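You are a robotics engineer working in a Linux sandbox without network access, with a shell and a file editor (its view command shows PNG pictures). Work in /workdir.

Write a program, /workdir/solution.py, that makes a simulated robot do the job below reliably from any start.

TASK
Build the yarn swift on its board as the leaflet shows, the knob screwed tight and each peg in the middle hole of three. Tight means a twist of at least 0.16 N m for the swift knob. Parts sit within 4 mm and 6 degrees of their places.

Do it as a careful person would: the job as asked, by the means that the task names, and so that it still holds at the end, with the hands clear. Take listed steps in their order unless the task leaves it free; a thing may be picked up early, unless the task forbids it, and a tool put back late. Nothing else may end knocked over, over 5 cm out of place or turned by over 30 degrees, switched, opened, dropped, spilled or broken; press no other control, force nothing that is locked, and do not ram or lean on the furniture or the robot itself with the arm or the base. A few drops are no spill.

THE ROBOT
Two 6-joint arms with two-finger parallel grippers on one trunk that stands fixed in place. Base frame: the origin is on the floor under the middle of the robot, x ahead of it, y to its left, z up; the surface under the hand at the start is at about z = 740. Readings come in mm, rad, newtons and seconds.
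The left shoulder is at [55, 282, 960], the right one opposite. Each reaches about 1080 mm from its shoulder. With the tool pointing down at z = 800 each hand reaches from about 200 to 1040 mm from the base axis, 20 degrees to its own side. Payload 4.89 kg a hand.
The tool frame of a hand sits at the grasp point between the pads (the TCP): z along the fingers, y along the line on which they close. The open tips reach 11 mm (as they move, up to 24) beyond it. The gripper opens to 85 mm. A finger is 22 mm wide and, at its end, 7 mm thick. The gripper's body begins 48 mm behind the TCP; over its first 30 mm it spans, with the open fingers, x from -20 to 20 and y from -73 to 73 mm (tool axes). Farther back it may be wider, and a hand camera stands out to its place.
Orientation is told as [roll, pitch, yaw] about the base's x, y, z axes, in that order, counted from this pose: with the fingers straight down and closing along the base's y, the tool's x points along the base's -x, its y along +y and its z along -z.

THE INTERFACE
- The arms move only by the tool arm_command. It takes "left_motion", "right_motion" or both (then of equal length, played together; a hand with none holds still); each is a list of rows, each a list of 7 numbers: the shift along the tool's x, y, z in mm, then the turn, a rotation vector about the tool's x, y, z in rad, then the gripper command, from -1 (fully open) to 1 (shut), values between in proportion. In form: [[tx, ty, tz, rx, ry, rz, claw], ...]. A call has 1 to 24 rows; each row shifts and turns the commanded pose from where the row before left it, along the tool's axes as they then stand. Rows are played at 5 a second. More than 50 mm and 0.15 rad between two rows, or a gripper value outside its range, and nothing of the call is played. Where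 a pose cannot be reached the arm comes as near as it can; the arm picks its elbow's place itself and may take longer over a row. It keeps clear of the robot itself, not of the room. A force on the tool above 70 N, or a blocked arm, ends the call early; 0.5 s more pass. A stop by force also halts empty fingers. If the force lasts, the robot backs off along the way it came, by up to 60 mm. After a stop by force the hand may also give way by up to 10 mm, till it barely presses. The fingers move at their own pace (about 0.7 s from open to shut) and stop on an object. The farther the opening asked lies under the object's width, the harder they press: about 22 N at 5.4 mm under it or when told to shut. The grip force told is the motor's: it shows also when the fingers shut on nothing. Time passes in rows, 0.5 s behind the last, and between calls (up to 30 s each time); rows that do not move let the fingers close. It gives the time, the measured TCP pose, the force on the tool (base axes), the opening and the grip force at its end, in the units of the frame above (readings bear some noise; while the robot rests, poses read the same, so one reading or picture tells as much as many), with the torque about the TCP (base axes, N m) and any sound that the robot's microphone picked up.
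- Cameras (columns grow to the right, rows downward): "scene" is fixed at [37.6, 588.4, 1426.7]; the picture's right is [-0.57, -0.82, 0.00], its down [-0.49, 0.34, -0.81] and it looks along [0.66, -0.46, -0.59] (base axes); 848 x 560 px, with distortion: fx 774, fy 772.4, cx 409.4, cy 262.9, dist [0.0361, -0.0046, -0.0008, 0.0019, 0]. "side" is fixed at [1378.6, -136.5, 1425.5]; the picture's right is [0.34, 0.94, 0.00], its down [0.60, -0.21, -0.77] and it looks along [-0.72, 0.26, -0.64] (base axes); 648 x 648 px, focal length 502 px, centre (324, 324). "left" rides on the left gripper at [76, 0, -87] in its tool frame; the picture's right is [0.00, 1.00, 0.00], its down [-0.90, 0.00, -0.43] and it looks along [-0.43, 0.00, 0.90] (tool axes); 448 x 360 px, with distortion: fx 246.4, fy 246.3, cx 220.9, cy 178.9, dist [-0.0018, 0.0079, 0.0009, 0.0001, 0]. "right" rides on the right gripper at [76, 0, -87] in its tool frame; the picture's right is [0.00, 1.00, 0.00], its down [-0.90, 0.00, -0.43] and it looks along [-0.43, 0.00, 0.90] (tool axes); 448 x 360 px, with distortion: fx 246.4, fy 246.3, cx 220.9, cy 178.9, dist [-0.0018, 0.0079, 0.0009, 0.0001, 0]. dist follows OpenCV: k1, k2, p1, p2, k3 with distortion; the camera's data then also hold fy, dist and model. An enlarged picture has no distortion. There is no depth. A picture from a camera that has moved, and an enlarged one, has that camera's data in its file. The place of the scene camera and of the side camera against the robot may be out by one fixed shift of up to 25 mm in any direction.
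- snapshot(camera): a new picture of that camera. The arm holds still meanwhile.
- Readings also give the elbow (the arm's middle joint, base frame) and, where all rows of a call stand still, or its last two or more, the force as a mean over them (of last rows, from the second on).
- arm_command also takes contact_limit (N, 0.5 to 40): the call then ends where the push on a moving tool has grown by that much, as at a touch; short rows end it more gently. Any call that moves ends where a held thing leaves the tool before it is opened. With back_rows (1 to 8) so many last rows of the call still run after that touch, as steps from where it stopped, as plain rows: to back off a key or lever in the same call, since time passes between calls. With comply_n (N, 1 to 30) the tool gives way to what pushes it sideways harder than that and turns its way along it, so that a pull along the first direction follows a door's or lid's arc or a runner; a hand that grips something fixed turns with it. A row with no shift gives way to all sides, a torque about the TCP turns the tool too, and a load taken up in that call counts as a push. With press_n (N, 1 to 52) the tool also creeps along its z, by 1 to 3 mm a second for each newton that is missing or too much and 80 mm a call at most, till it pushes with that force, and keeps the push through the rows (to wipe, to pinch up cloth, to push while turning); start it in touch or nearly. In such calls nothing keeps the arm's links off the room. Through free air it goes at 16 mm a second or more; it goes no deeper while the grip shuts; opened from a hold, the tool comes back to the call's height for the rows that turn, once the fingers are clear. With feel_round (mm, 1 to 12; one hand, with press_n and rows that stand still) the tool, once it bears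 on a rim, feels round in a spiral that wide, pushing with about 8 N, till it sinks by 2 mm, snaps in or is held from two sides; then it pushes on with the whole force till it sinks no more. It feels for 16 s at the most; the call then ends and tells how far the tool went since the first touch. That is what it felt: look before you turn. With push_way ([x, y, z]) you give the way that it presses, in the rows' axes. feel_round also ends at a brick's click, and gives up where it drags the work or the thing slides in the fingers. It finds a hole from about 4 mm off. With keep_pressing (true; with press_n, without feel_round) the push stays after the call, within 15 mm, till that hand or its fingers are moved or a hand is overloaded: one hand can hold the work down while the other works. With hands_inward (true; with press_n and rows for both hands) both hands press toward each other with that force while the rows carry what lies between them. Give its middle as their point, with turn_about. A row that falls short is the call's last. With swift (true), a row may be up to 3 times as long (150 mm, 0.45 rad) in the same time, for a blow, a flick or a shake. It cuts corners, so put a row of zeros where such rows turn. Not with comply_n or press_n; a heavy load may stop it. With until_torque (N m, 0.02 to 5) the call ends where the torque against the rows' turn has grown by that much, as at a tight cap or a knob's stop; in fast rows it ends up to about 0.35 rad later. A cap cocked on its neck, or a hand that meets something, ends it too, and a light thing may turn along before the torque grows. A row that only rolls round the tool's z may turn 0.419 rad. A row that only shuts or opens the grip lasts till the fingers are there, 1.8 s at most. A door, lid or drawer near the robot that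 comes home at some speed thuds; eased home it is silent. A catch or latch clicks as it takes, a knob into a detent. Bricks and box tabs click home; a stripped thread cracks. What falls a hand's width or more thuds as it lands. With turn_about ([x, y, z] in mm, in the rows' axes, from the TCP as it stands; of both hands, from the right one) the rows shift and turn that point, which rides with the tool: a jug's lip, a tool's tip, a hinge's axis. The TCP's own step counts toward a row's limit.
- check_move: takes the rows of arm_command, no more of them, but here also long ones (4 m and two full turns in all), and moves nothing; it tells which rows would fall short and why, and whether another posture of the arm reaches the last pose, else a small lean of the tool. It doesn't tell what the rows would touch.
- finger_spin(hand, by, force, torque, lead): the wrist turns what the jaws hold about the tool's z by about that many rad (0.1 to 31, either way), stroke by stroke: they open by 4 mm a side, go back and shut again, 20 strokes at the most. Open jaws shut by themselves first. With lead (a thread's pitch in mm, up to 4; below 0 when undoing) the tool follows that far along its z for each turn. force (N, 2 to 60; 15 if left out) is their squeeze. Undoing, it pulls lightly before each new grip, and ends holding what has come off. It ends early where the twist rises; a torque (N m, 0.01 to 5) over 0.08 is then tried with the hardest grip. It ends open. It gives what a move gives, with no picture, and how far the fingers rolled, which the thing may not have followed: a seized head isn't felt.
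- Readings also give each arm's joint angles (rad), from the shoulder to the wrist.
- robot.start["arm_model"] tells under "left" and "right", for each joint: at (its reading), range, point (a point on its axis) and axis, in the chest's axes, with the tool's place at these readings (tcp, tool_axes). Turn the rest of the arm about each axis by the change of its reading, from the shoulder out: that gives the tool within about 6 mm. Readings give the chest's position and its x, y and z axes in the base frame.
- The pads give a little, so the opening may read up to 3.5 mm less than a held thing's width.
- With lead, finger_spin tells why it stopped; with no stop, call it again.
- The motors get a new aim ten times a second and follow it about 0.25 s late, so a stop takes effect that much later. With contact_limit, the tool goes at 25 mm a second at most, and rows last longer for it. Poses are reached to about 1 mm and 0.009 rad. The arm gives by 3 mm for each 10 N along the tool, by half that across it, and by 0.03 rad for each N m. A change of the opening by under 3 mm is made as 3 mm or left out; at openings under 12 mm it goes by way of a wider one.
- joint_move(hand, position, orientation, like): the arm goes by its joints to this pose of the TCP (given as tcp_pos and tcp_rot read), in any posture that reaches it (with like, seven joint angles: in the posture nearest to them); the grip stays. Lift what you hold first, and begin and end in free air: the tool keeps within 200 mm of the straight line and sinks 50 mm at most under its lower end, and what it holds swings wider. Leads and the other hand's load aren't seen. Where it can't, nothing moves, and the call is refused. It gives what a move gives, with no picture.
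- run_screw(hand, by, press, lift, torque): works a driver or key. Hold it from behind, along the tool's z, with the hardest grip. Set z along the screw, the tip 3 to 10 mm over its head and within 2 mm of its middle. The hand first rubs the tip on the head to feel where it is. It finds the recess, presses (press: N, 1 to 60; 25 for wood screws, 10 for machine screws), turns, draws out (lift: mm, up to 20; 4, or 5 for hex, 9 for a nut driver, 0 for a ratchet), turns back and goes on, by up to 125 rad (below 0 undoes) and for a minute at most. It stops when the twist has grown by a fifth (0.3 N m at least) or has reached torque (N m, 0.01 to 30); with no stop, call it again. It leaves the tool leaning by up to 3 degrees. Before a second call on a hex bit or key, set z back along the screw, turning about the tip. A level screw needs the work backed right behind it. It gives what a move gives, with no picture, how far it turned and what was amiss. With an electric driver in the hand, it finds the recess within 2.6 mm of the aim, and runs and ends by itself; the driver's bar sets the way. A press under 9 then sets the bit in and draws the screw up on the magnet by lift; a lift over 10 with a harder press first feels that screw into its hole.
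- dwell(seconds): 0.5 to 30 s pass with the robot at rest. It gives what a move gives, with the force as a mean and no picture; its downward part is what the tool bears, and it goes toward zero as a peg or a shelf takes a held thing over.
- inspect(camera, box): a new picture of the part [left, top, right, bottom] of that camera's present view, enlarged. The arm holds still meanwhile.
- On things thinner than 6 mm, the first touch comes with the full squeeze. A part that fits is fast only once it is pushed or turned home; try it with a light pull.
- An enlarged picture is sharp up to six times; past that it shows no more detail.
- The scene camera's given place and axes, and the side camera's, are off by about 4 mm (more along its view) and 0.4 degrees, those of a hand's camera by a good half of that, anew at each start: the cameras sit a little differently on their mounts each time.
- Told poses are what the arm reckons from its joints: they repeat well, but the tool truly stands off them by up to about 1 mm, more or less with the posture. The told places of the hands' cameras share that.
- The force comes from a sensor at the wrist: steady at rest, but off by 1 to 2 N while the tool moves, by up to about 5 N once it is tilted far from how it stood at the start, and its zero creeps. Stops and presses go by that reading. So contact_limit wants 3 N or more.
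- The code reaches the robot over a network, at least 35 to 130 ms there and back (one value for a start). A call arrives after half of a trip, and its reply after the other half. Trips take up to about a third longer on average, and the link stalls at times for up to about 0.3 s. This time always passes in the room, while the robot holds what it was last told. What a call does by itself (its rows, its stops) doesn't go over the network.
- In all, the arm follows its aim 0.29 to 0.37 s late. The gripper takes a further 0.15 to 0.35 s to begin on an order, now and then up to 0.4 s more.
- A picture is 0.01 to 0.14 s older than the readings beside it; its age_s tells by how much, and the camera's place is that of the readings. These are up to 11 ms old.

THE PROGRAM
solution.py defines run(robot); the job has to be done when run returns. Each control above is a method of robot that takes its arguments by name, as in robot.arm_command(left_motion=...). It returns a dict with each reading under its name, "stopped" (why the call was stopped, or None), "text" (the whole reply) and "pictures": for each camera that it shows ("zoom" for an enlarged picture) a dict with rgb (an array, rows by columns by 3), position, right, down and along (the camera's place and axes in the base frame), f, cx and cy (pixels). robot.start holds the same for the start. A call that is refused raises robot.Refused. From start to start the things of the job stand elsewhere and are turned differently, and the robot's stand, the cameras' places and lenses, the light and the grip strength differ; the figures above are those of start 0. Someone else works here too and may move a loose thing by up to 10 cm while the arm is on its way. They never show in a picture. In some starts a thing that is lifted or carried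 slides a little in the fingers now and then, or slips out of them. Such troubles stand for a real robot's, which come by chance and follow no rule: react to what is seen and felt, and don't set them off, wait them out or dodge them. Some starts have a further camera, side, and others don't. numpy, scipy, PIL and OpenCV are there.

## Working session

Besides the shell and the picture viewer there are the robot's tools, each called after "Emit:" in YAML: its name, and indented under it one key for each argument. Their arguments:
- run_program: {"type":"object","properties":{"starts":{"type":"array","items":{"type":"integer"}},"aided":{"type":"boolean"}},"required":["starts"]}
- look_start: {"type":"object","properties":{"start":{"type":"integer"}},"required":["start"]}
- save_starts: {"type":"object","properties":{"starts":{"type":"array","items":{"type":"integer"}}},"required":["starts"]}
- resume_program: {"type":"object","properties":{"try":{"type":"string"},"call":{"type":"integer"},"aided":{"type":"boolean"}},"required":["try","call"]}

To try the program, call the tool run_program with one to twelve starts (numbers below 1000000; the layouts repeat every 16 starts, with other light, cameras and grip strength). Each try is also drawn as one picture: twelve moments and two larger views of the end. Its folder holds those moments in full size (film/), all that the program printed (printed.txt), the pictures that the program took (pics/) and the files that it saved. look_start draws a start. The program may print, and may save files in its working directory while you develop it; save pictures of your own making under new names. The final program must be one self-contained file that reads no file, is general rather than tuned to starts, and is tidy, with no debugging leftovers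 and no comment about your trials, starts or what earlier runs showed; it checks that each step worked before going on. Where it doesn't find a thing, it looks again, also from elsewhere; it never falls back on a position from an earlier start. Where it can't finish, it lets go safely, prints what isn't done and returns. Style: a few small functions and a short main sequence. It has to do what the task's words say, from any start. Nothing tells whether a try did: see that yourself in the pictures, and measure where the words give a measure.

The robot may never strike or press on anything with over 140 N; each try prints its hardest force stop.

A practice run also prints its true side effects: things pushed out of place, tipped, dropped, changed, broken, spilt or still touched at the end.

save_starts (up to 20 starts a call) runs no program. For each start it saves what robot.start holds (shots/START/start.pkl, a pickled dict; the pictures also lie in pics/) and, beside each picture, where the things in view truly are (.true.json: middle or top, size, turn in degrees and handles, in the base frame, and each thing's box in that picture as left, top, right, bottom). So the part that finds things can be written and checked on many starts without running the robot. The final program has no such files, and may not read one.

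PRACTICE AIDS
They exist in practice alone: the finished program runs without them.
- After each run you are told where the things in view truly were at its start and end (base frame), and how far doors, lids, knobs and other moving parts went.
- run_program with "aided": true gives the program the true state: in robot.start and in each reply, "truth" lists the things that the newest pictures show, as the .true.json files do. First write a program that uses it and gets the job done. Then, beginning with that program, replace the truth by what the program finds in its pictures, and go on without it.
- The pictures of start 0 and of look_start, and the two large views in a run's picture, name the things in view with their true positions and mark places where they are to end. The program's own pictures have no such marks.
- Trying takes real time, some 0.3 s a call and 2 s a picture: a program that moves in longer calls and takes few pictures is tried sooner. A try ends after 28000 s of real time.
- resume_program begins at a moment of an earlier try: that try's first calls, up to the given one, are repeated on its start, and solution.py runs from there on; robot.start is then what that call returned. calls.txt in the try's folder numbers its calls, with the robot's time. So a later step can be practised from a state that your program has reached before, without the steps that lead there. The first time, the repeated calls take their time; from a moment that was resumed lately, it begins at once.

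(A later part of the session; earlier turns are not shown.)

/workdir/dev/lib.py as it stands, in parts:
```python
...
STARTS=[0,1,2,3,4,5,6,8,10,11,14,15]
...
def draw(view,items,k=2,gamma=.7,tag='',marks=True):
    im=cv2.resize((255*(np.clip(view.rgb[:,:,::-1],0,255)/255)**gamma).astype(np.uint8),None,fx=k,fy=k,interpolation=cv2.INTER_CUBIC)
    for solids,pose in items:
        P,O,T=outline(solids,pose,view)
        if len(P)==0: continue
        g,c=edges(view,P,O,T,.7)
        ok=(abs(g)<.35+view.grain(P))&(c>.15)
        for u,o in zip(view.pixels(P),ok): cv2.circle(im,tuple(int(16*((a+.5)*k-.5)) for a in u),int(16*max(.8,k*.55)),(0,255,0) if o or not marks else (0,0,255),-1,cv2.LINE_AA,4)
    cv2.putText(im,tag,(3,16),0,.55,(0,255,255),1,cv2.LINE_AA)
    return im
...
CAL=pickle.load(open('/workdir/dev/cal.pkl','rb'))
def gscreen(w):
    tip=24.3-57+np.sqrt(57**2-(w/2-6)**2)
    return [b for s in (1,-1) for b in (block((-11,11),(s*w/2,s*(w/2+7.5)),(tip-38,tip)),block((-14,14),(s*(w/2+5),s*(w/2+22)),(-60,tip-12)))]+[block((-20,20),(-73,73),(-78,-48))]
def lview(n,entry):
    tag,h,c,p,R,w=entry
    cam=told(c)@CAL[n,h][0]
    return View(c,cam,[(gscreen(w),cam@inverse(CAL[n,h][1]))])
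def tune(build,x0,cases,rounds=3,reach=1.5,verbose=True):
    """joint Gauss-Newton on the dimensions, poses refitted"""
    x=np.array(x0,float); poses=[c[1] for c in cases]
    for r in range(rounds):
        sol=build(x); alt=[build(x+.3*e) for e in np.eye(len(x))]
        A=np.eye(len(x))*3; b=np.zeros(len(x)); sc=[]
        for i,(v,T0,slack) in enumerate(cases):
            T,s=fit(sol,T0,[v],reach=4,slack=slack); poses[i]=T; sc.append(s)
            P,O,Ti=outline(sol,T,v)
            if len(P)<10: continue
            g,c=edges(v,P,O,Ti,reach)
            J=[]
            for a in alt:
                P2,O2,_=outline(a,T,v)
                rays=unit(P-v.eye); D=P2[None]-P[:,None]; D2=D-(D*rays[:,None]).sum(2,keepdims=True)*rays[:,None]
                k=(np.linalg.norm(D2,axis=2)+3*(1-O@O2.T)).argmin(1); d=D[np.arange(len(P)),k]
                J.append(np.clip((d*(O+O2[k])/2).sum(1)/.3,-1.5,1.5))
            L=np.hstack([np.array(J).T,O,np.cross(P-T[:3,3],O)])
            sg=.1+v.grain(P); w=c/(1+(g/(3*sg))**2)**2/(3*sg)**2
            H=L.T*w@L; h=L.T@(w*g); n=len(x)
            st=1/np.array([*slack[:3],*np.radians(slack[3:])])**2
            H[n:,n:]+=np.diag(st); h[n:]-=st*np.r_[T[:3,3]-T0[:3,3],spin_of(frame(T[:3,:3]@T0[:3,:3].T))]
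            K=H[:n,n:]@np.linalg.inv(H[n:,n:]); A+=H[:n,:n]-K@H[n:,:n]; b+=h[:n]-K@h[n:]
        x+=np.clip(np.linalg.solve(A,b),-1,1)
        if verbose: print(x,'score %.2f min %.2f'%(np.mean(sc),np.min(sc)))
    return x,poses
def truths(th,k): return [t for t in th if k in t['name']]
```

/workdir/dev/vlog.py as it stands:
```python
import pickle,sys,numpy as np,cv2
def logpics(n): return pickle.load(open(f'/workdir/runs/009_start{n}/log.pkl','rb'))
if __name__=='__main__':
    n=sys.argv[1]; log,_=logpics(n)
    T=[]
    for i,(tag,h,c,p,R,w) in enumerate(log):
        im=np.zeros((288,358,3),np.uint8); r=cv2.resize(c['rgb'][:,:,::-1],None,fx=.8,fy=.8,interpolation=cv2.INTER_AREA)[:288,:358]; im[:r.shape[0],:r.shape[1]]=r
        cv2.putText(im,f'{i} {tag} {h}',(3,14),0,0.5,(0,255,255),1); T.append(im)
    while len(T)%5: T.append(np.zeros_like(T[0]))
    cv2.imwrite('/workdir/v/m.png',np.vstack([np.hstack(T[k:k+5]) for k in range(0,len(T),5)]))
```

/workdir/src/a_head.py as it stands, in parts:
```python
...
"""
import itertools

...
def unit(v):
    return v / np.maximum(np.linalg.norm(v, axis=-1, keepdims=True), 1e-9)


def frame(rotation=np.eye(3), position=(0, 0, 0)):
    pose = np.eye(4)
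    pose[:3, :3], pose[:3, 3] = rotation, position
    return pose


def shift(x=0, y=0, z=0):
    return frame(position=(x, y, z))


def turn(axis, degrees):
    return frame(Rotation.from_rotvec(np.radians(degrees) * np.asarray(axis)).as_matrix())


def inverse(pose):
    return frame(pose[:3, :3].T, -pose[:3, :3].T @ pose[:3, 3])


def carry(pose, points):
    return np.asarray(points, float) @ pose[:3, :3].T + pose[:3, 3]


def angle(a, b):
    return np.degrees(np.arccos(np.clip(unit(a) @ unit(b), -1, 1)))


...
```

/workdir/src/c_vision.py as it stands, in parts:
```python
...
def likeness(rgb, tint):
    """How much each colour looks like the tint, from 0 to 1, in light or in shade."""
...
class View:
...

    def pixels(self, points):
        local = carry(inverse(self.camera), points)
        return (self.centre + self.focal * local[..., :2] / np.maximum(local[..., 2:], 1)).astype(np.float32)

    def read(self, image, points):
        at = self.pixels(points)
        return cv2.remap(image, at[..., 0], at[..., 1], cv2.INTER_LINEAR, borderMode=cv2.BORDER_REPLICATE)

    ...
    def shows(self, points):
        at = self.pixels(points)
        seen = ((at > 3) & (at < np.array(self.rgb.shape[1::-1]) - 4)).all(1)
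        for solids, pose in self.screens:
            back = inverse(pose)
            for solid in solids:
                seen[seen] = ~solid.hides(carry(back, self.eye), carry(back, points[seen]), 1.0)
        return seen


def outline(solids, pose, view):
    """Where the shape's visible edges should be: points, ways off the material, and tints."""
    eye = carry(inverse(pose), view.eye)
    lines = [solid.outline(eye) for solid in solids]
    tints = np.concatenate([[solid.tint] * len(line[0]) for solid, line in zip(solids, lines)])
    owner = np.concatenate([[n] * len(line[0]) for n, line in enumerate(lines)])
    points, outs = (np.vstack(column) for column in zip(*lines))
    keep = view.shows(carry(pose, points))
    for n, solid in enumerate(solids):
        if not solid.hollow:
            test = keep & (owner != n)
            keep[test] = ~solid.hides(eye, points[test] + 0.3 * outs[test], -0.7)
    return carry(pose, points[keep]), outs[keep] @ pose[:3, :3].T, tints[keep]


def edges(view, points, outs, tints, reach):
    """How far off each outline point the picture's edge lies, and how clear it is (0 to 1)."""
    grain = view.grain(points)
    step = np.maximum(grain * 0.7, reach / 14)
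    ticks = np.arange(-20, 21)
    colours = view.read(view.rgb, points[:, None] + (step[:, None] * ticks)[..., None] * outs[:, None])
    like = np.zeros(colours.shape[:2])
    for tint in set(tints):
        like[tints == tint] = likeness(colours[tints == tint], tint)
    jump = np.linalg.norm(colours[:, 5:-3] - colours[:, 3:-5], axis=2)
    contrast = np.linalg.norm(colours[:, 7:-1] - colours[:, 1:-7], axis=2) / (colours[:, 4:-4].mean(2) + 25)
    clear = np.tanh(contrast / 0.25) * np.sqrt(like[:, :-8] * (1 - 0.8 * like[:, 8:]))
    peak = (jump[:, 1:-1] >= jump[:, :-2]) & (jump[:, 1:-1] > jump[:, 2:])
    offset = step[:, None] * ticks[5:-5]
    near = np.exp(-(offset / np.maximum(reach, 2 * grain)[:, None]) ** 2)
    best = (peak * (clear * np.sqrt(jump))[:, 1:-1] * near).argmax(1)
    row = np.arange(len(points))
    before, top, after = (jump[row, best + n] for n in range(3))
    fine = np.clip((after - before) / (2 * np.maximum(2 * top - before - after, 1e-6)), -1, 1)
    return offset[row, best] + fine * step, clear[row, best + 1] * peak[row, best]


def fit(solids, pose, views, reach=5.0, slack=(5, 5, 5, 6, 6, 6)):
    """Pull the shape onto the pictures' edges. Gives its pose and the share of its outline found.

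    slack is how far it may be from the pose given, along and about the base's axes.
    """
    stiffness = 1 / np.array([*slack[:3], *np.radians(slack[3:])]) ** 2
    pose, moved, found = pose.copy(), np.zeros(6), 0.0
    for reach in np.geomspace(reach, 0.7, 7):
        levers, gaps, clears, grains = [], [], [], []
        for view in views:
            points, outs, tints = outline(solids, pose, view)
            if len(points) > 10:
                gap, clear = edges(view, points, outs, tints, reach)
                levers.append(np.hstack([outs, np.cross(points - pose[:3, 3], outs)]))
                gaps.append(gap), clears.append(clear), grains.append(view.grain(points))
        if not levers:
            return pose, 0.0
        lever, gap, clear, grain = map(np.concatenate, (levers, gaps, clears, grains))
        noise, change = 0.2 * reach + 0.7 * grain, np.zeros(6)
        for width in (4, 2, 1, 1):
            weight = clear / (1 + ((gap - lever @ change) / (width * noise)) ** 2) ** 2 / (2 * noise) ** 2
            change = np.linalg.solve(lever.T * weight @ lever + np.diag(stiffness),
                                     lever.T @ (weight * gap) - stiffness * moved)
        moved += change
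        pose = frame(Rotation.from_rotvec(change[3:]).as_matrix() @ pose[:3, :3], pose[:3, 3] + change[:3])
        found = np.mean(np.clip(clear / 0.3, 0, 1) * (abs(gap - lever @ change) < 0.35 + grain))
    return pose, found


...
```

```bash
cd /workdir && cat > src/b_shapes.py <<'E'

# ---------------------------------------------------------------- shapes

class Solid:
    """A convex piece of one tint, or a hole's mouth: its faces, and points along its edges."""

    def __init__(self, corners, tint, hollow=False):
        self.corners, self.tint, self.hollow = np.array(corners, float), tint, hollow
        self.middle = self.corners.mean(0)
        self.radius = np.linalg.norm(self.corners - self.middle, axis=1).max()
        hull = ConvexHull(self.corners)
        self.faces = np.unique(hull.equations.round(3), axis=0)
        edges = []
        for i, k in itertools.product(range(len(hull.simplices)), range(3)):
            j = hull.neighbors[i, k]
            one, other = hull.equations[[i, j], :3]
            if j > i and one @ other < 0.99999:
                a, b = self.corners[np.delete(hull.simplices[i], k)]
                count = round(np.linalg.norm(b - a) / 1.5 + 0.2)
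                edges += [(a + (b - a) * (n + 0.5) / count, unit(b - a), one, other) for n in range(count)]
        self.points, self.tangents, *self.sides = np.array(edges).transpose(1, 0, 2)

    def outline(self, eye):
        """Points of the silhouette seen from eye, and the way off the material at each."""
        rays = self.points - eye
        one, other = ((rays * side).sum(1) < 0 for side in self.sides)
        on = one != other
        out = unit(np.cross(self.tangents[on], rays[on]))
        out *= np.sign((out * (self.points[on] - self.middle)).sum(1, keepdims=True))
        return self.points[on], -out if self.hollow else out

    def hides(self, eye, points, margin=0.0):
        """Which points lie behind this piece, grown by margin, as seen from eye."""
        rays, centre = unit(points - eye), self.middle - eye
        near = (centre @ centre - (rays @ centre) ** 2 < self.radius ** 2) & (not self.hollow)
        rate = rays[near] @ self.faces[:, :3].T
        depth = (margin - self.faces @ [*eye, 1]) / np.where(abs(rate) < 1e-9, 1e-9, rate)
        enter = np.where(rate < 0, depth, 0).max(1)
        leave = np.where(rate >= 0, depth, np.inf).min(1)
        near[near] = (enter < leave) & (enter < np.linalg.norm(points[near] - eye, axis=1) - 1)
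        return near


def block(xs, ys, zs, tint=None):
    return Solid(list(itertools.product(xs, ys, zs)), tint)


def turned(profile, tint=None, sides=24, x=0, hollow=False):
    """A round piece about z, from (radius, height) pairs."""
    around = np.arange(sides) * 2 * np.pi / sides
    return Solid([(x + r * np.cos(a), r * np.sin(a), z) for r, z in profile for a in around], tint, hollow)


def bore(radius, z, tint, x=0):
    return turned([(radius, z - 0.02), (radius, z + 0.02)], tint, 20, x, hollow=True)


def swift_arm(tint, notch_up):
    middle = (-9, 0) if notch_up else (0, 9)
    bars = [block((14.2 * s, 210 * s), (-14, 14), (-9, 9), tint) for s in (1, -1)]
    holes = [bore(4.3, 8, tint, s * x) for x in (110, 150, 190) for s in (1, -1)]
    return [*bars, block((-14.2, 14.2), (-14, 14), middle, tint), bore(5.4, middle[1] - 1, tint), *holes]


def pad(side):
    corner = [(7 + 4 * np.cos(a), 7 + 4 * np.sin(a)) for a in np.linspace(0, np.pi / 2, 4)]
    rim = [(s * x, z) for x, z in [*corner, (11, -26.5)] for s in (1, -1)]
    return Solid([(x, side * y, z) for x, z in rim for y in (42.6, 44.1)], 'black')


# The loose parts, about their middles, standing as they do in the finished swift.
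WASHER = [turned([(20, -5), (20, 5)], 'white', 48), bore(5.3, 4, 'white')]
PALE_ARM = swift_arm('pale', notch_up=True)
DARK_ARM = swift_arm('dark', notch_up=False)
KNOB = [turned([(9, -2), (15.4, 0), (15.8, 13), (13, 16)], 'black', 32),
        turned([(8.7, -16), (8.7, -2)], 'pale'), bore(3, -16, 'pale')]
PEG = [turned([(6.4, 30), (9, 34.7), (9, 39.2), (7.8, 41.5), (4, 43.5)], 'purple'),
       turned([(6.75, -25), (6.3, 32)], 'purple'),
       turned([(8, -27.5), (8, -21), (6.7, -19)], 'purple'),
       turned([(3, -43.7), (4, -42.7), (4, -26)], 'pale', 16)]

# The base and its board, about the foot of the spindle's axis, x away from the robot.
BASE = [turned([(79.85, 0), (79.85, 15.4), (74, 22)], 'pale', 96),
        turned([(5, 22), (5, 50)]), turned([(3, 50), (3, 63)])]
FIXTURES = [piece for s in (1, -1) for piece in (block((-89, 19), (256 * s, 284 * s), (0, 18), 'teal'),
                                                 block((82 * s, 90 * s), (-13, 13), (0, 8), 'teal'),
                                                 block((-13, 13), (82 * s, 90 * s), (0, 8), 'teal'))]
BOARD_THICKNESS = 12
SLAB = [block((-215, 115), (-340, 340), (-BOARD_THICKNESS, 0))]
LEAFLET_ROOM = [block((x, 500), (y, 600), (0, z)) for x, y, z in ((160, 50, 60), (185, 50, 140), (235, -10, 270))]

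PADS = [pad(1), pad(-1)]


def tip_length(opening):
    """How far the fingertips reach beyond the TCP."""
    return np.sqrt(57 ** 2 - (opening / 2 - 6) ** 2) - 32.7


@functools.lru_cache
def gripper(opening):
    """The hand in its tool frame, as boxes and as a cloud of points."""
    half, tip = opening / 2, tip_length(opening)
    boxes = [((-21, 21), (-74, 74), (-78, -47)), ((-42, 42), (-66, 66), (-170, -78)),
             ((42, 100), (-26, 26), (-125, -74))]
    for s in (1, -1):
        boxes += [((-7, 7), (s * half, s * (half + 7.5)), (tip - 3, tip)),
                  ((-11, 11), (s * half, s * (half + 7.5)), (tip - 38, tip - 2)),
                  ((-11, 11), (s * (half + 7), s * (half + 14)), (tip - 38, tip - 13)),
                  ((-20, 20), (s * (half + 1), s * (half + 30)), (-48, tip - 36))]
    cloud = [point for box in boxes
             for point in itertools.product(*(np.linspace(a, b, int(abs(b - a) / 9) + 2) for a, b in box))]
    return [block(*box) for box in boxes[:1] + boxes[3:]], np.array(cloud)


class Relief:
    """The height of the bench at every spot, in cells of 2 mm."""

    def __init__(self, things, table):
        self.heights = np.full((900, 700), table, np.float32)
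        pieces = [carry(pose, solid.corners) for solids, pose in things for solid in solids if not solid.hollow]
        for corners in sorted(pieces, key=lambda corners: corners[:, 2].max()):
            cv2.fillConvexPoly(self.heights, cv2.convexHull(self.cells(corners)), float(corners[:, 2].max()))
        self.widened = cv2.dilate(self.heights, np.ones((3, 3)))

    @staticmethod
    def cells(points):
        return np.clip(np.rint(points[:, :2] / 2) + (0, 450), 0, (699, 899)).astype(np.int32)

    def under(self, points):
        """The points of the surface straight below these."""
        column, row = self.cells(points).T
        return np.column_stack([points[:, :2], self.heights[row, column]])

    def headroom(self, points):
        column, row = self.cells(points).T
        return (points[:, 2] - self.widened[row, column]).min()

E
python - <<'E'
s=open('/workdir/src/a_head.py').read()
s=s.replace("import itertools","import functools\nimport itertools")
open('/workdir/src/a_head.py','w').write(s)
s=open('/workdir/src/c_vision.py').read()
s=s.replace("carry(back, points[seen]), 1.0)","carry(back, points[seen]))")
a=s.index("def outline("); b=s.index("def edges(")
s=s[:a]+'''def outline(solids, pose, view):
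    """Where the shape's visible edges should be: points, ways off the material, and tints."""
    eye = carry(inverse(pose), view.eye)
    lines = [(solid, *solid.outline(eye)) for solid in solids if solid.tint]
    owners = np.concatenate([[solid] * len(points) for solid, points, _ in lines])
    points, outs = (np.vstack([line[n] for line in lines]) for n in (1, 2))
    keep = view.shows(carry(pose, points))
    for solid in solids:
        test = keep & (owners != solid)
        keep[test] = ~solid.hides(eye, points[test] + 0.3 * outs[test], -0.7)
    return carry(pose, points[keep]), outs[keep] @ pose[:3, :3].T, np.array([solid.tint for solid in owners[keep]])


'''+s[b:]
a=s.index("def fit(")
s=s[:a]+'''def fit(solids, pose, view, reach=5.0, slack=(5, 5, 5, 6, 6, 6), axes=np.eye(3)):
    """Pull the shape onto the picture's edges. Gives its pose and the share of its outline found.

    slack is how far it may be from the pose given, along and about axes.
    """
    to_axes = np.kron(np.eye(2), axes.T)
    stiffness = to_axes.T / np.array([*slack[:3], *np.radians(slack[3:])]) ** 2 @ to_axes
    moved = np.zeros(6)
    for reach in np.geomspace(reach, 0.7, 7):
        points, outs, tints = outline(solids, pose, view)
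        if len(points) < 20:
            return pose, 0.0
        gap, clear = edges(view, points, outs, tints, reach)
        lever, grain = np.hstack([outs, np.cross(points - pose[:3, 3], outs)]), view.grain(points)
        noise, change = 0.2 * reach + 0.7 * grain, np.zeros(6)
        for width in (4, 2, 1, 1):
            weight = clear / (1 + ((gap - lever @ change) / (width * noise)) ** 2) ** 2 / (2 * noise) ** 2
            change = np.linalg.solve(lever.T * weight @ lever + stiffness, lever.T @ (weight * gap) - stiffness @ moved)
        moved += change
        pose = frame(Rotation.from_rotvec(change[3:]).as_matrix() @ pose[:3, :3], pose[:3, 3] + change[:3])
    return pose, np.mean(np.clip(clear / 0.3, 0, 1) * (abs(gap - lever @ change) < 0.35 + grain))


def best_fit(solids, guesses, view, enough=0.95, **how):
    best = None, -1.0
    for guess in guesses:
        best = max(best, fit(solids, guess, view, **how), key=lambda result: result[1])
        if best[1] >= enough:
            break
    return best


def search(solids, rests, ground, view):
    """Where the picture's colours suggest the shape, likeliest first: (score, pose) pairs.

    rests are the poses in which it can lie on the origin; ground holds the points that it may lie on.
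    """
    maps = {solid.tint: likeness(view.rgb, solid.tint) for solid in solids if solid.tint}
    inked = cv2.dilate(maps[solids[0].tint], np.ones((9, 9))) > 0.3
    middles = ground + rests[0][:3, 3]
    ground, middles = (points[view.shows(middles)] for points in (ground, middles))
    ground = ground[inked[tuple(view.pixels(middles).astype(int).T[::-1])]]
    patches, patch_of = np.unique(ground[:, :2] // 120, axis=0, return_inverse=True)
    bare, results = view.bare(), []
    for patch, rest in itertools.product(range(len(patches)), rests):
        spots = ground[patch_of.ravel() == patch]
        points, outs, tints = outline(solids, shift(*spots.mean(0)) @ rest, bare)
        score, stride = np.zeros(len(spots)), len(points) // 80 + 1
        for tint in set(tints[::stride]):
            pick = np.flatnonzero(tints[::stride] == tint) * stride
            probes = (spots - spots.mean(0))[:, None] + points[pick]
            inner, outer = (view.read(maps[tint], probes + way * outs[pick]) for way in (-3, 3))
            score += (inner - outer).sum(1) * stride / len(points)
        for _ in range(2):
            n = score.argmax()
            results.append((score[n], shift(*spots[n]) @ rest))
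            score[np.linalg.norm(spots - spots[n], axis=1) < 30] = -1
    return sorted(results, key=lambda result: -result[0])

'''
s=s.replace('''    def pixels(self, points):''','''    def bare(self):
        """The same view with nothing in the way."""
        view = copy.copy(self)
        view.screens = []
        return view

    def pixels(self, points):''')
open('/workdir/src/c_vision.py','w').write(s)
s=open('/workdir/src/a_head.py').read()
s=s.replace("import functools","import copy\nimport functools")
open('/workdir/src/a_head.py','w').write(s)
s=open('/workdir/dev/lib.py').read()
a=s.index("def gscreen"); b=s.index("def lview")
s=s[:a]+"def gscreen(w): return gripper(round(w))[0]\n"+s[b:]
s=s.replace("fit(sol,T0,[v],","fit(sol,T0,v,")
open('/workdir/dev/lib.py','w').write(s)
E
cat > dev/t9.py <<'E'
from lib import *
import time
def rests(solids,tilts,yaws):
    out=[]
    for t,ys in zip(tilts,yaws):
        low=min(carry(t,s.corners)[:,2].min() for s in solids)
        out+=[shift(z=-low)@turn(Z,a)@t for a in ys]
    return out
I=np.eye(4)
R={'washer':(WASHER,rests(WASHER,[I],[[0]])),'pale':(PALE_ARM,rests(PALE_ARM,[I],[range(0,180,3)])),'dark':(DARK_ARM,rests(DARK_ARM,[I],[range(0,180,3)])),
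 'knob':(KNOB,rests(KNOB,[I,turn(Y,180),turn(Y,66)],[[0],[0],range(0,360,30)])),'peg':(PEG,[shift(z=27.5)]+rests(PEG,[turn(Y,89)],[range(0,360,15)]))}
tt={k:0 for k in R}
for n in STARTS[:int(sys.argv[1])]:
    log,th=logpics(n)
    S=np.array(truths(th,'pale')[0]['centre'])+[120,0,-9]; B=shift(*S)
    rel=Relief([(SLAB+FIXTURES+BASE,B)],740)
    g=np.mgrid[-290:330:3,-480:480:3,0:1].reshape(3,-1).T; ground=rel.under(carry(B,g))
    views=[lview(n,e) for e in log if e[0]=='wide']
    o=f'{n:2d}'
    for k,(sol,rs) in R.items():
        t=time.time()
        res=sorted([r for v in views for r in search(sol,rs,ground,v)],key=lambda r:-r[0]); tt[k]+=time.time()-t
        tr=[np.array(t['centre']) for t in truths(th,k)]
        d=lambda T:min(np.linalg.norm(T[:3,3]-p) for p in tr)
        good=[r for r in res if d(r[1])<15]; bad=[r for r in res if d(r[1])>(60 if k=='peg' else 30)]
        o+=f' | {k} {good[0][0]:.2f} d{d(good[0][1]):4.1f} t{angle(good[0][1][:3,2],Z):3.0f} bad {bad[0][0] if bad else 0:.2f} {d(bad[0][1]) if bad else 0:3.0f}' if good else f' | {k} none'
    print(o)
print(tt)
E
time python dev/t9.py 12
```

```text
 0 | washer 0.35 d 2.0 t  0 bad 0.28 379 | pale 0.62 d 3.2 t  0 bad 0.59 111 | dark 0.66 d 1.0 t  0 bad 0.64  43 | knob 0.41 d 2.5 t  0 bad 0.35 510 | peg 0.75 d 3.6 t  0 bad 0.58  61
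 1 | washer 0.40 d 1.4 t  0 bad 0.22 348 | pale 0.58 d 1.0 t  0 bad 0.52  42 | dark 0.60 d11.2 t  0 bad 0.66  84 | knob 0.49 d 2.2 t  0 bad 0.30 607 | peg 0.79 d 2.1 t  0 bad 0.59  64
 2 | washer 0.35 d 3.6 t  0 bad 0.24 319 | pale 0.54 d 3.2 t  0 bad 0.54  66 | dark 0.63 d 1.0 t  0 bad 0.67  81 | knob 0.57 d 1.8 t 66 bad 0.34 438 | peg 0.79 d 2.1 t  0 bad 0.62  63
 3 | washer 0.39 d 1.0 t  0 bad 0.25 562 | pale 0.56 d 3.6 t  0 bad 0.53 144 | dark 0.68 d 1.0 t  0 bad 0.68 150 | knob 0.55 d 5.1 t  0 bad 0.31 460 | peg 0.76 d 1.1 t  0 bad 0.49  61
 4 | washer 0.35 d 2.8 t  0 bad 0.23 289 | pale 0.54 d 1.0 t  0 bad 0.54 126 | dark 0.68 d 2.0 t  0 bad 0.65 111 | knob 0.57 d 4.0 t  0 bad 0.28 122 | peg 0.80 d 3.6 t  0 bad 0.61  62
 5 | washer 0.35 d 1.0 t  0 bad 0.31 403 | pale 0.65 d 3.6 t  0 bad 0.63 111 | dark 0.73 d 3.6 t  0 bad 0.65  36 | knob 0.58 d 3.2 t  0 bad 0.34 615 | peg 0.78 d 1.1 t  0 bad 0.47  96
 6 | washer 0.35 d 2.2 t  0 bad 0.21 501 | pale 0.57 d 6.3 t  0 bad 0.58  33 | dark 0.66 d 2.0 t  0 bad 0.68 140 | knob 0.55 d 4.4 t 66 bad 0.35 423 | peg 0.79 d 1.1 t  0 bad 0.24  65
 8 | washer 0.35 d 2.2 t  0 bad 0.25 490 | pale 0.49 d 3.6 t  0 bad 0.42 111 | dark 0.58 d12.2 t  0 bad 0.56  51 | knob 0.53 d 5.6 t 66 bad 0.39 436 | peg 0.81 d 3.2 t  0 bad 0.55  61
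10 | washer 0.33 d 1.0 t  0 bad 0.28 460 | pale 0.57 d 6.3 t  0 bad 0.55  33 | dark 0.59 d 1.0 t  0 bad 0.57  96 | knob 0.59 d 4.5 t  0 bad 0.33 470 | peg 0.70 d 1.1 t  0 bad 0.61  63
11 | washer 0.30 d 2.2 t  0 bad 0.24 375 | pale 0.56 d 1.0 t  0 bad 0.51  45 | dark 0.55 d 2.0 t  0 bad 0.52  30 | knob 0.46 d 1.5 t 66 bad 0.32 409 | peg 0.75 d 1.1 t  0 bad 0.30  61
14 | washer 0.38 d 2.8 t  0 bad 0.25 368 | pale 0.67 d 3.2 t  0 bad 0.67  48 | dark 0.70 d 1.0 t  0 bad 0.69  81 | knob 0.50 d 1.5 t 66 bad 0.37 430 | peg 0.77 d 2.1 t  0 bad 0.55  64
15 | washer 0.40 d 2.2 t  0 bad 0.26 517 | pale 0.58 d 2.0 t  0 bad 0.58  63 | dark 0.53 d 1.0 t  0 bad 0.54  87 | knob 0.70 d 2.2 t  0 bad 0.29  31 | peg 0.82 d 1.1 t  0 bad 0.70  66
{'washer': 12.726821184158325, 'pale': 236.30142521858215, 'dark': 118.40287804603577, 'knob': 39.1637704372406, 'peg': 10.61868929862976}
real	6m59.795s
user	7m8.536s
sys	0m12.312s
```

```bash
cd /workdir && sed -i '/^import copy$/d' src/a_head.py && cat > src/c_vision.py <<'E'

# ---------------------------------------------------------------- seeing

HUES = {'pale': (68, 24), 'dark': (34, 20), 'purple': (-58, 35), 'teal': (178, 25)}


def likeness(rgb, tint):
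    """How much each colour looks like the tint, from 0 to 1, in light or in shade."""
    light = rgb.mean(-1)
    red, green, blue = np.moveaxis(np.log(rgb + 6), -1, 0)
    chroma = red - green + 1j * (green - blue)
    vivid = np.clip((abs(chroma) - 0.1) / 0.18, 0, 1)
    if tint == 'white':
        return light / 255 * (1 - vivid)
    if tint == 'black':
        return np.clip(1.2 - light / 130, 0, 1) * np.clip(1.6 - 2 * abs(chroma), 0, 1)
    hue, spread = HUES[tint]
    off_hue = (np.angle(chroma, deg=True) - hue + 180) % 360 - 180
    return vivid * np.exp(-(off_hue / spread) ** 2)


class View:
    """An undistorted picture with its camera's pose and the things known to stand in the way."""

    def __init__(self, picture, camera, screens=()):
        self.rgb = cv2.GaussianBlur(picture['rgb'].astype(np.float32), (0, 0), 0.8)
        self.focal, self.centre = picture['f'], np.array([picture['cx'], picture['cy']])
        self.camera, self.eye, self.screens = camera, camera[:3, 3], list(screens)

    def pixels(self, points):
        local = carry(inverse(self.camera), points)
        return (self.centre + self.focal * local[..., :2] / np.maximum(local[..., 2:], 1)).astype(np.float32)

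    def read(self, image, points):
        at = self.pixels(points)
        return cv2.remap(image, at[..., 0], at[..., 1], cv2.INTER_LINEAR, borderMode=cv2.BORDER_REPLICATE)

    def grain(self, points):
        """The size of a pixel at these points."""
        return (points - self.eye) @ self.camera[:3, 2] / self.focal

    def shows(self, points):
        at = self.pixels(points)
        seen = ((at > 3) & (at < np.array(self.rgb.shape[1::-1]) - 4)).all(1)
        for solids, pose in self.screens:
            eye, local = carry(inverse(pose), self.eye), carry(inverse(pose), points)
            for solid in solids:
                seen[seen] = ~solid.hides(eye, local[seen])
        return seen


def outline(solids, pose, eye, shows=None):
    """The shape's edges as seen from eye: points, ways off the material, tints, and weights.

    The weights give small pieces and holes a fair say beside long edges.
    """
    eye = carry(inverse(pose), eye)
    tinted = [solid for solid in solids if solid.tint]
    points, outs = zip(*(solid.outline(eye) for solid in tinted))
    owner = np.repeat(np.arange(len(tinted)), [len(line) for line in points])
    points, outs = np.vstack(points), np.vstack(outs)
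    keep = shows(carry(pose, points)) if shows else np.ones(len(points), bool)
    for solid in solids:
        test = keep & np.array([other is not solid for other in tinted])[owner]
        keep[test] = ~solid.hides(eye, points[test] + 0.3 * outs[test], -0.7)
    owner = owner[keep]
    weights = 1 / np.sqrt(np.bincount(owner)[owner] + 10)
    tints = np.array([solid.tint for solid in tinted])[owner]
    return carry(pose, points[keep]), outs[keep] @ pose[:3, :3].T, tints, weights


def edges(view, points, outs, tints, reach):
    """How far off each outline point the picture's edge lies, and how clear it is (0 to 1)."""
    grain = view.grain(points)
    step = np.maximum(grain * 0.7, reach / 14)
    ticks = np.arange(-20, 21)
    colours = view.read(view.rgb, points[:, None] + (step[:, None] * ticks)[..., None] * outs[:, None])
    like = np.zeros(colours.shape[:2])
    for tint in set(tints):
        like[tints == tint] = likeness(colours[tints == tint], tint)
    jump = np.linalg.norm(colours[:, 5:-3] - colours[:, 3:-5], axis=2)
    contrast = np.linalg.norm(colours[:, 7:-1] - colours[:, 1:-7], axis=2) / (colours[:, 4:-4].mean(2) + 25)
    clear = np.tanh(contrast / 0.25) * np.sqrt(like[:, :-8] * (1 - 0.8 * like[:, 8:]))
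    peak = (jump[:, 1:-1] >= jump[:, :-2]) & (jump[:, 1:-1] > jump[:, 2:])
    offset = step[:, None] * ticks[5:-5]
    near = np.exp(-(offset / np.maximum(reach, 2 * grain)[:, None]) ** 2)
    best = (peak * (clear * np.sqrt(jump))[:, 1:-1] * near).argmax(1)
    row = np.arange(len(points))
    before, top, after = (jump[row, best + n] for n in range(3))
    fine = np.clip((after - before) / (2 * np.maximum(2 * top - before - after, 1e-6)), -1, 1)
    return offset[row, best] + fine * step, clear[row, best + 1] * peak[row, best]


def fit(solids, pose, view, reach=5.0, slack=(5, 5, 5, 6, 6, 6), axes=np.eye(3)):
    """Pull the shape onto the picture's edges. Gives its pose and the share of its outline found.

    slack is how far it may be from the pose given, along and about axes.
    """
    to_axes = np.kron(np.eye(2), axes.T)
    stiffness = to_axes.T / np.array([*slack[:3], *np.radians(slack[3:])]) ** 2 @ to_axes
    moved = np.zeros(6)
    for reach in np.geomspace(reach, 0.7, 7):
        points, outs, tints, weights = outline(solids, pose, view.eye, view.shows)
        if len(points) < 20:
            return pose, 0.0
        gap, clear = edges(view, points, outs, tints, reach)
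        lever, grain = np.hstack([outs, np.cross(points - pose[:3, 3], outs)]), view.grain(points)
        noise, change = 0.2 * reach + 0.7 * grain, np.zeros(6)
        for width in (4, 2, 1, 1):
            trust = 2.5 * weights * clear / (1 + ((gap - lever @ change) / (width * noise)) ** 2) ** 2 / noise ** 2
            change = np.linalg.solve(lever.T * trust @ lever + stiffness, lever.T @ (trust * gap) - stiffness @ moved)
        moved += change
        pose = frame(Rotation.from_rotvec(change[3:]).as_matrix() @ pose[:3, :3], pose[:3, 3] + change[:3])
    found = np.clip(clear / 0.3, 0, 1) * (abs(gap - lever @ change) < 0.35 + grain)
    return pose, np.average(found, weights=weights)


def best_fit(solids, guesses, view, enough=0.93, **how):
    best = None, -1.0
    for guess in guesses:
        best = max(best, fit(solids, guess, view, **how), key=lambda result: result[1])
        if best[1] >= enough:
            break
    return best


def search(solids, rests, ground, view):
    """Where the picture's colours suggest the shape, as (score, pose) pairs.

    rests are the poses in which it can lie on the origin; ground holds the points that it may lie on.
    """
    maps = {solid.tint: likeness(view.rgb, solid.tint) for solid in solids if solid.tint}
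    inked = cv2.dilate(maps[solids[0].tint], np.ones((7, 7))) > 0.3
    ground = ground[view.shows(ground + rests[0][:3, 3])]
    ground = ground[inked[tuple(view.pixels(ground + rests[0][:3, 3]).astype(int).T[::-1])]]
    patch_size = max(120, 4 * solids[0].radius)
    patches, patch_of = np.unique(ground[:, :2] // patch_size, axis=0, return_inverse=True)
    results = []
    for patch, rest in itertools.product(range(len(patches)), rests):
        spots = ground[patch_of.ravel() == patch]
        middle = spots.mean(0)
        points, outs, tints, weights = outline(solids, shift(*middle) @ rest, view.eye)
        for count in (16, 110):
            picks = np.searchsorted(weights.cumsum(), (np.arange(count) + 0.5) / count * weights.sum())
            score = np.zeros(len(spots))
            for tint in set(tints[picks]):
                pick = picks[tints[picks] == tint]
                probes = (spots - middle)[:, None] + points[pick]
                inner, outer = (view.read(maps[tint], probes + way * outs[pick]) for way in (-3.5, 3.5))
                score += (inner - outer).sum(1) / count
            order = np.argsort(-score)[:250]
            spots, score = spots[order], score[order]
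        apart = np.flatnonzero(np.linalg.norm(spots - spots[0], axis=1) > 30)
        results += [(score[n], shift(*spots[n]) @ rest) for n in [0, *apart[:1]]]
    return results

E
python - <<'E'
s=open('/workdir/dev/lib.py').read()
s=s.replace("P,O,T=outline(solids,pose,view)","P,O,T,_=outline(solids,pose,view.eye,view.shows)").replace("P,O,Ti=outline(sol,T,v)","P,O,Ti,_=outline(sol,T,v.eye,v.shows)").replace("P2,O2,_=outline(a,T,v)","P2,O2,_,_=outline(a,T,v.eye,v.shows)")
open('/workdir/dev/lib.py','w').write(s)
E
export OMP_NUM_THREADS=1 OPENBLAS_NUM_THREADS=1; time python dev/t9.py 8
```

```text
 0 | washer 0.39 d 2.0 t  0 bad 0.28 379 | pale 0.51 d 6.1 t  0 bad 0.46  45 | dark 0.50 d 2.0 t  0 bad 0.49  40 | knob 0.49 d 2.5 t  0 bad 0.43 404 | peg 0.75 d 3.6 t  0 bad 0.57  61
 1 | washer 0.45 d 1.4 t  0 bad 0.22 348 | pale 0.44 d 1.0 t  0 bad 0.38  63 | dark 0.49 d11.4 t  0 bad 0.44  43 | knob 0.52 d 2.2 t  0 bad 0.35 600 | peg 0.78 d 2.1 t  0 bad 0.56  64
 2 | washer 0.41 d 3.6 t  0 bad 0.22 319 | pale 0.46 d 6.1 t  0 bad 0.41  45 | dark 0.53 d 3.2 t  0 bad 0.47  39 | knob 0.66 d 1.8 t 66 bad 0.41 438 | peg 0.79 d 2.1 t  0 bad 0.56  63
 3 | washer 0.44 d 1.0 t  0 bad 0.25 339 | pale 0.48 d 6.3 t  0 bad 0.41  48 | dark 0.54 d 1.0 t  0 bad 0.47  33 | knob 0.63 d 5.1 t  0 bad 0.40 460 | peg 0.76 d 1.1 t  0 bad 0.51  61
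 4 | washer 0.40 d 2.8 t  0 bad 0.21 292 | pale 0.44 d 1.0 t  0 bad 0.37  42 | dark 0.58 d 2.0 t  0 bad 0.49  39 | knob 0.61 d 1.0 t  0 bad 0.31 123 | peg 0.78 d 3.6 t  0 bad 0.61  62
 5 | washer 0.42 d 1.0 t  0 bad 0.29 403 | pale 0.54 d 3.6 t  0 bad 0.48  45 | dark 0.60 d 3.6 t  0 bad 0.50  42 | knob 0.65 d 3.2 t  0 bad 0.41 615 | peg 0.77 d 1.1 t  0 bad 0.35  74
 6 | washer 0.39 d 2.8 t  0 bad 0.21 501 | pale 0.48 d 6.3 t  0 bad 0.42  48 | dark 0.56 d 1.0 t  0 bad 0.48  41 | knob 0.58 d 4.4 t 66 bad 0.40 428 | peg 0.78 d 1.1 t  0 bad 0.25  65
 8 | washer 0.41 d 2.2 t  0 bad 0.23 487 | pale 0.39 d 9.2 t  0 bad 0.35  48 | dark 0.48 d 3.6 t  0 bad 0.39  63 | knob 0.52 d 5.6 t 66 bad 0.46 436 | peg 0.79 d 3.2 t  0 bad 0.51  61
{'washer': 4.654550075531006, 'pale': 43.9018132686615, 'dark': 29.868998289108276, 'knob': 27.881813764572144, 'peg': 6.7037434577941895}
real	1m54.311s
user	1m53.336s
sys	0m0.772s
```

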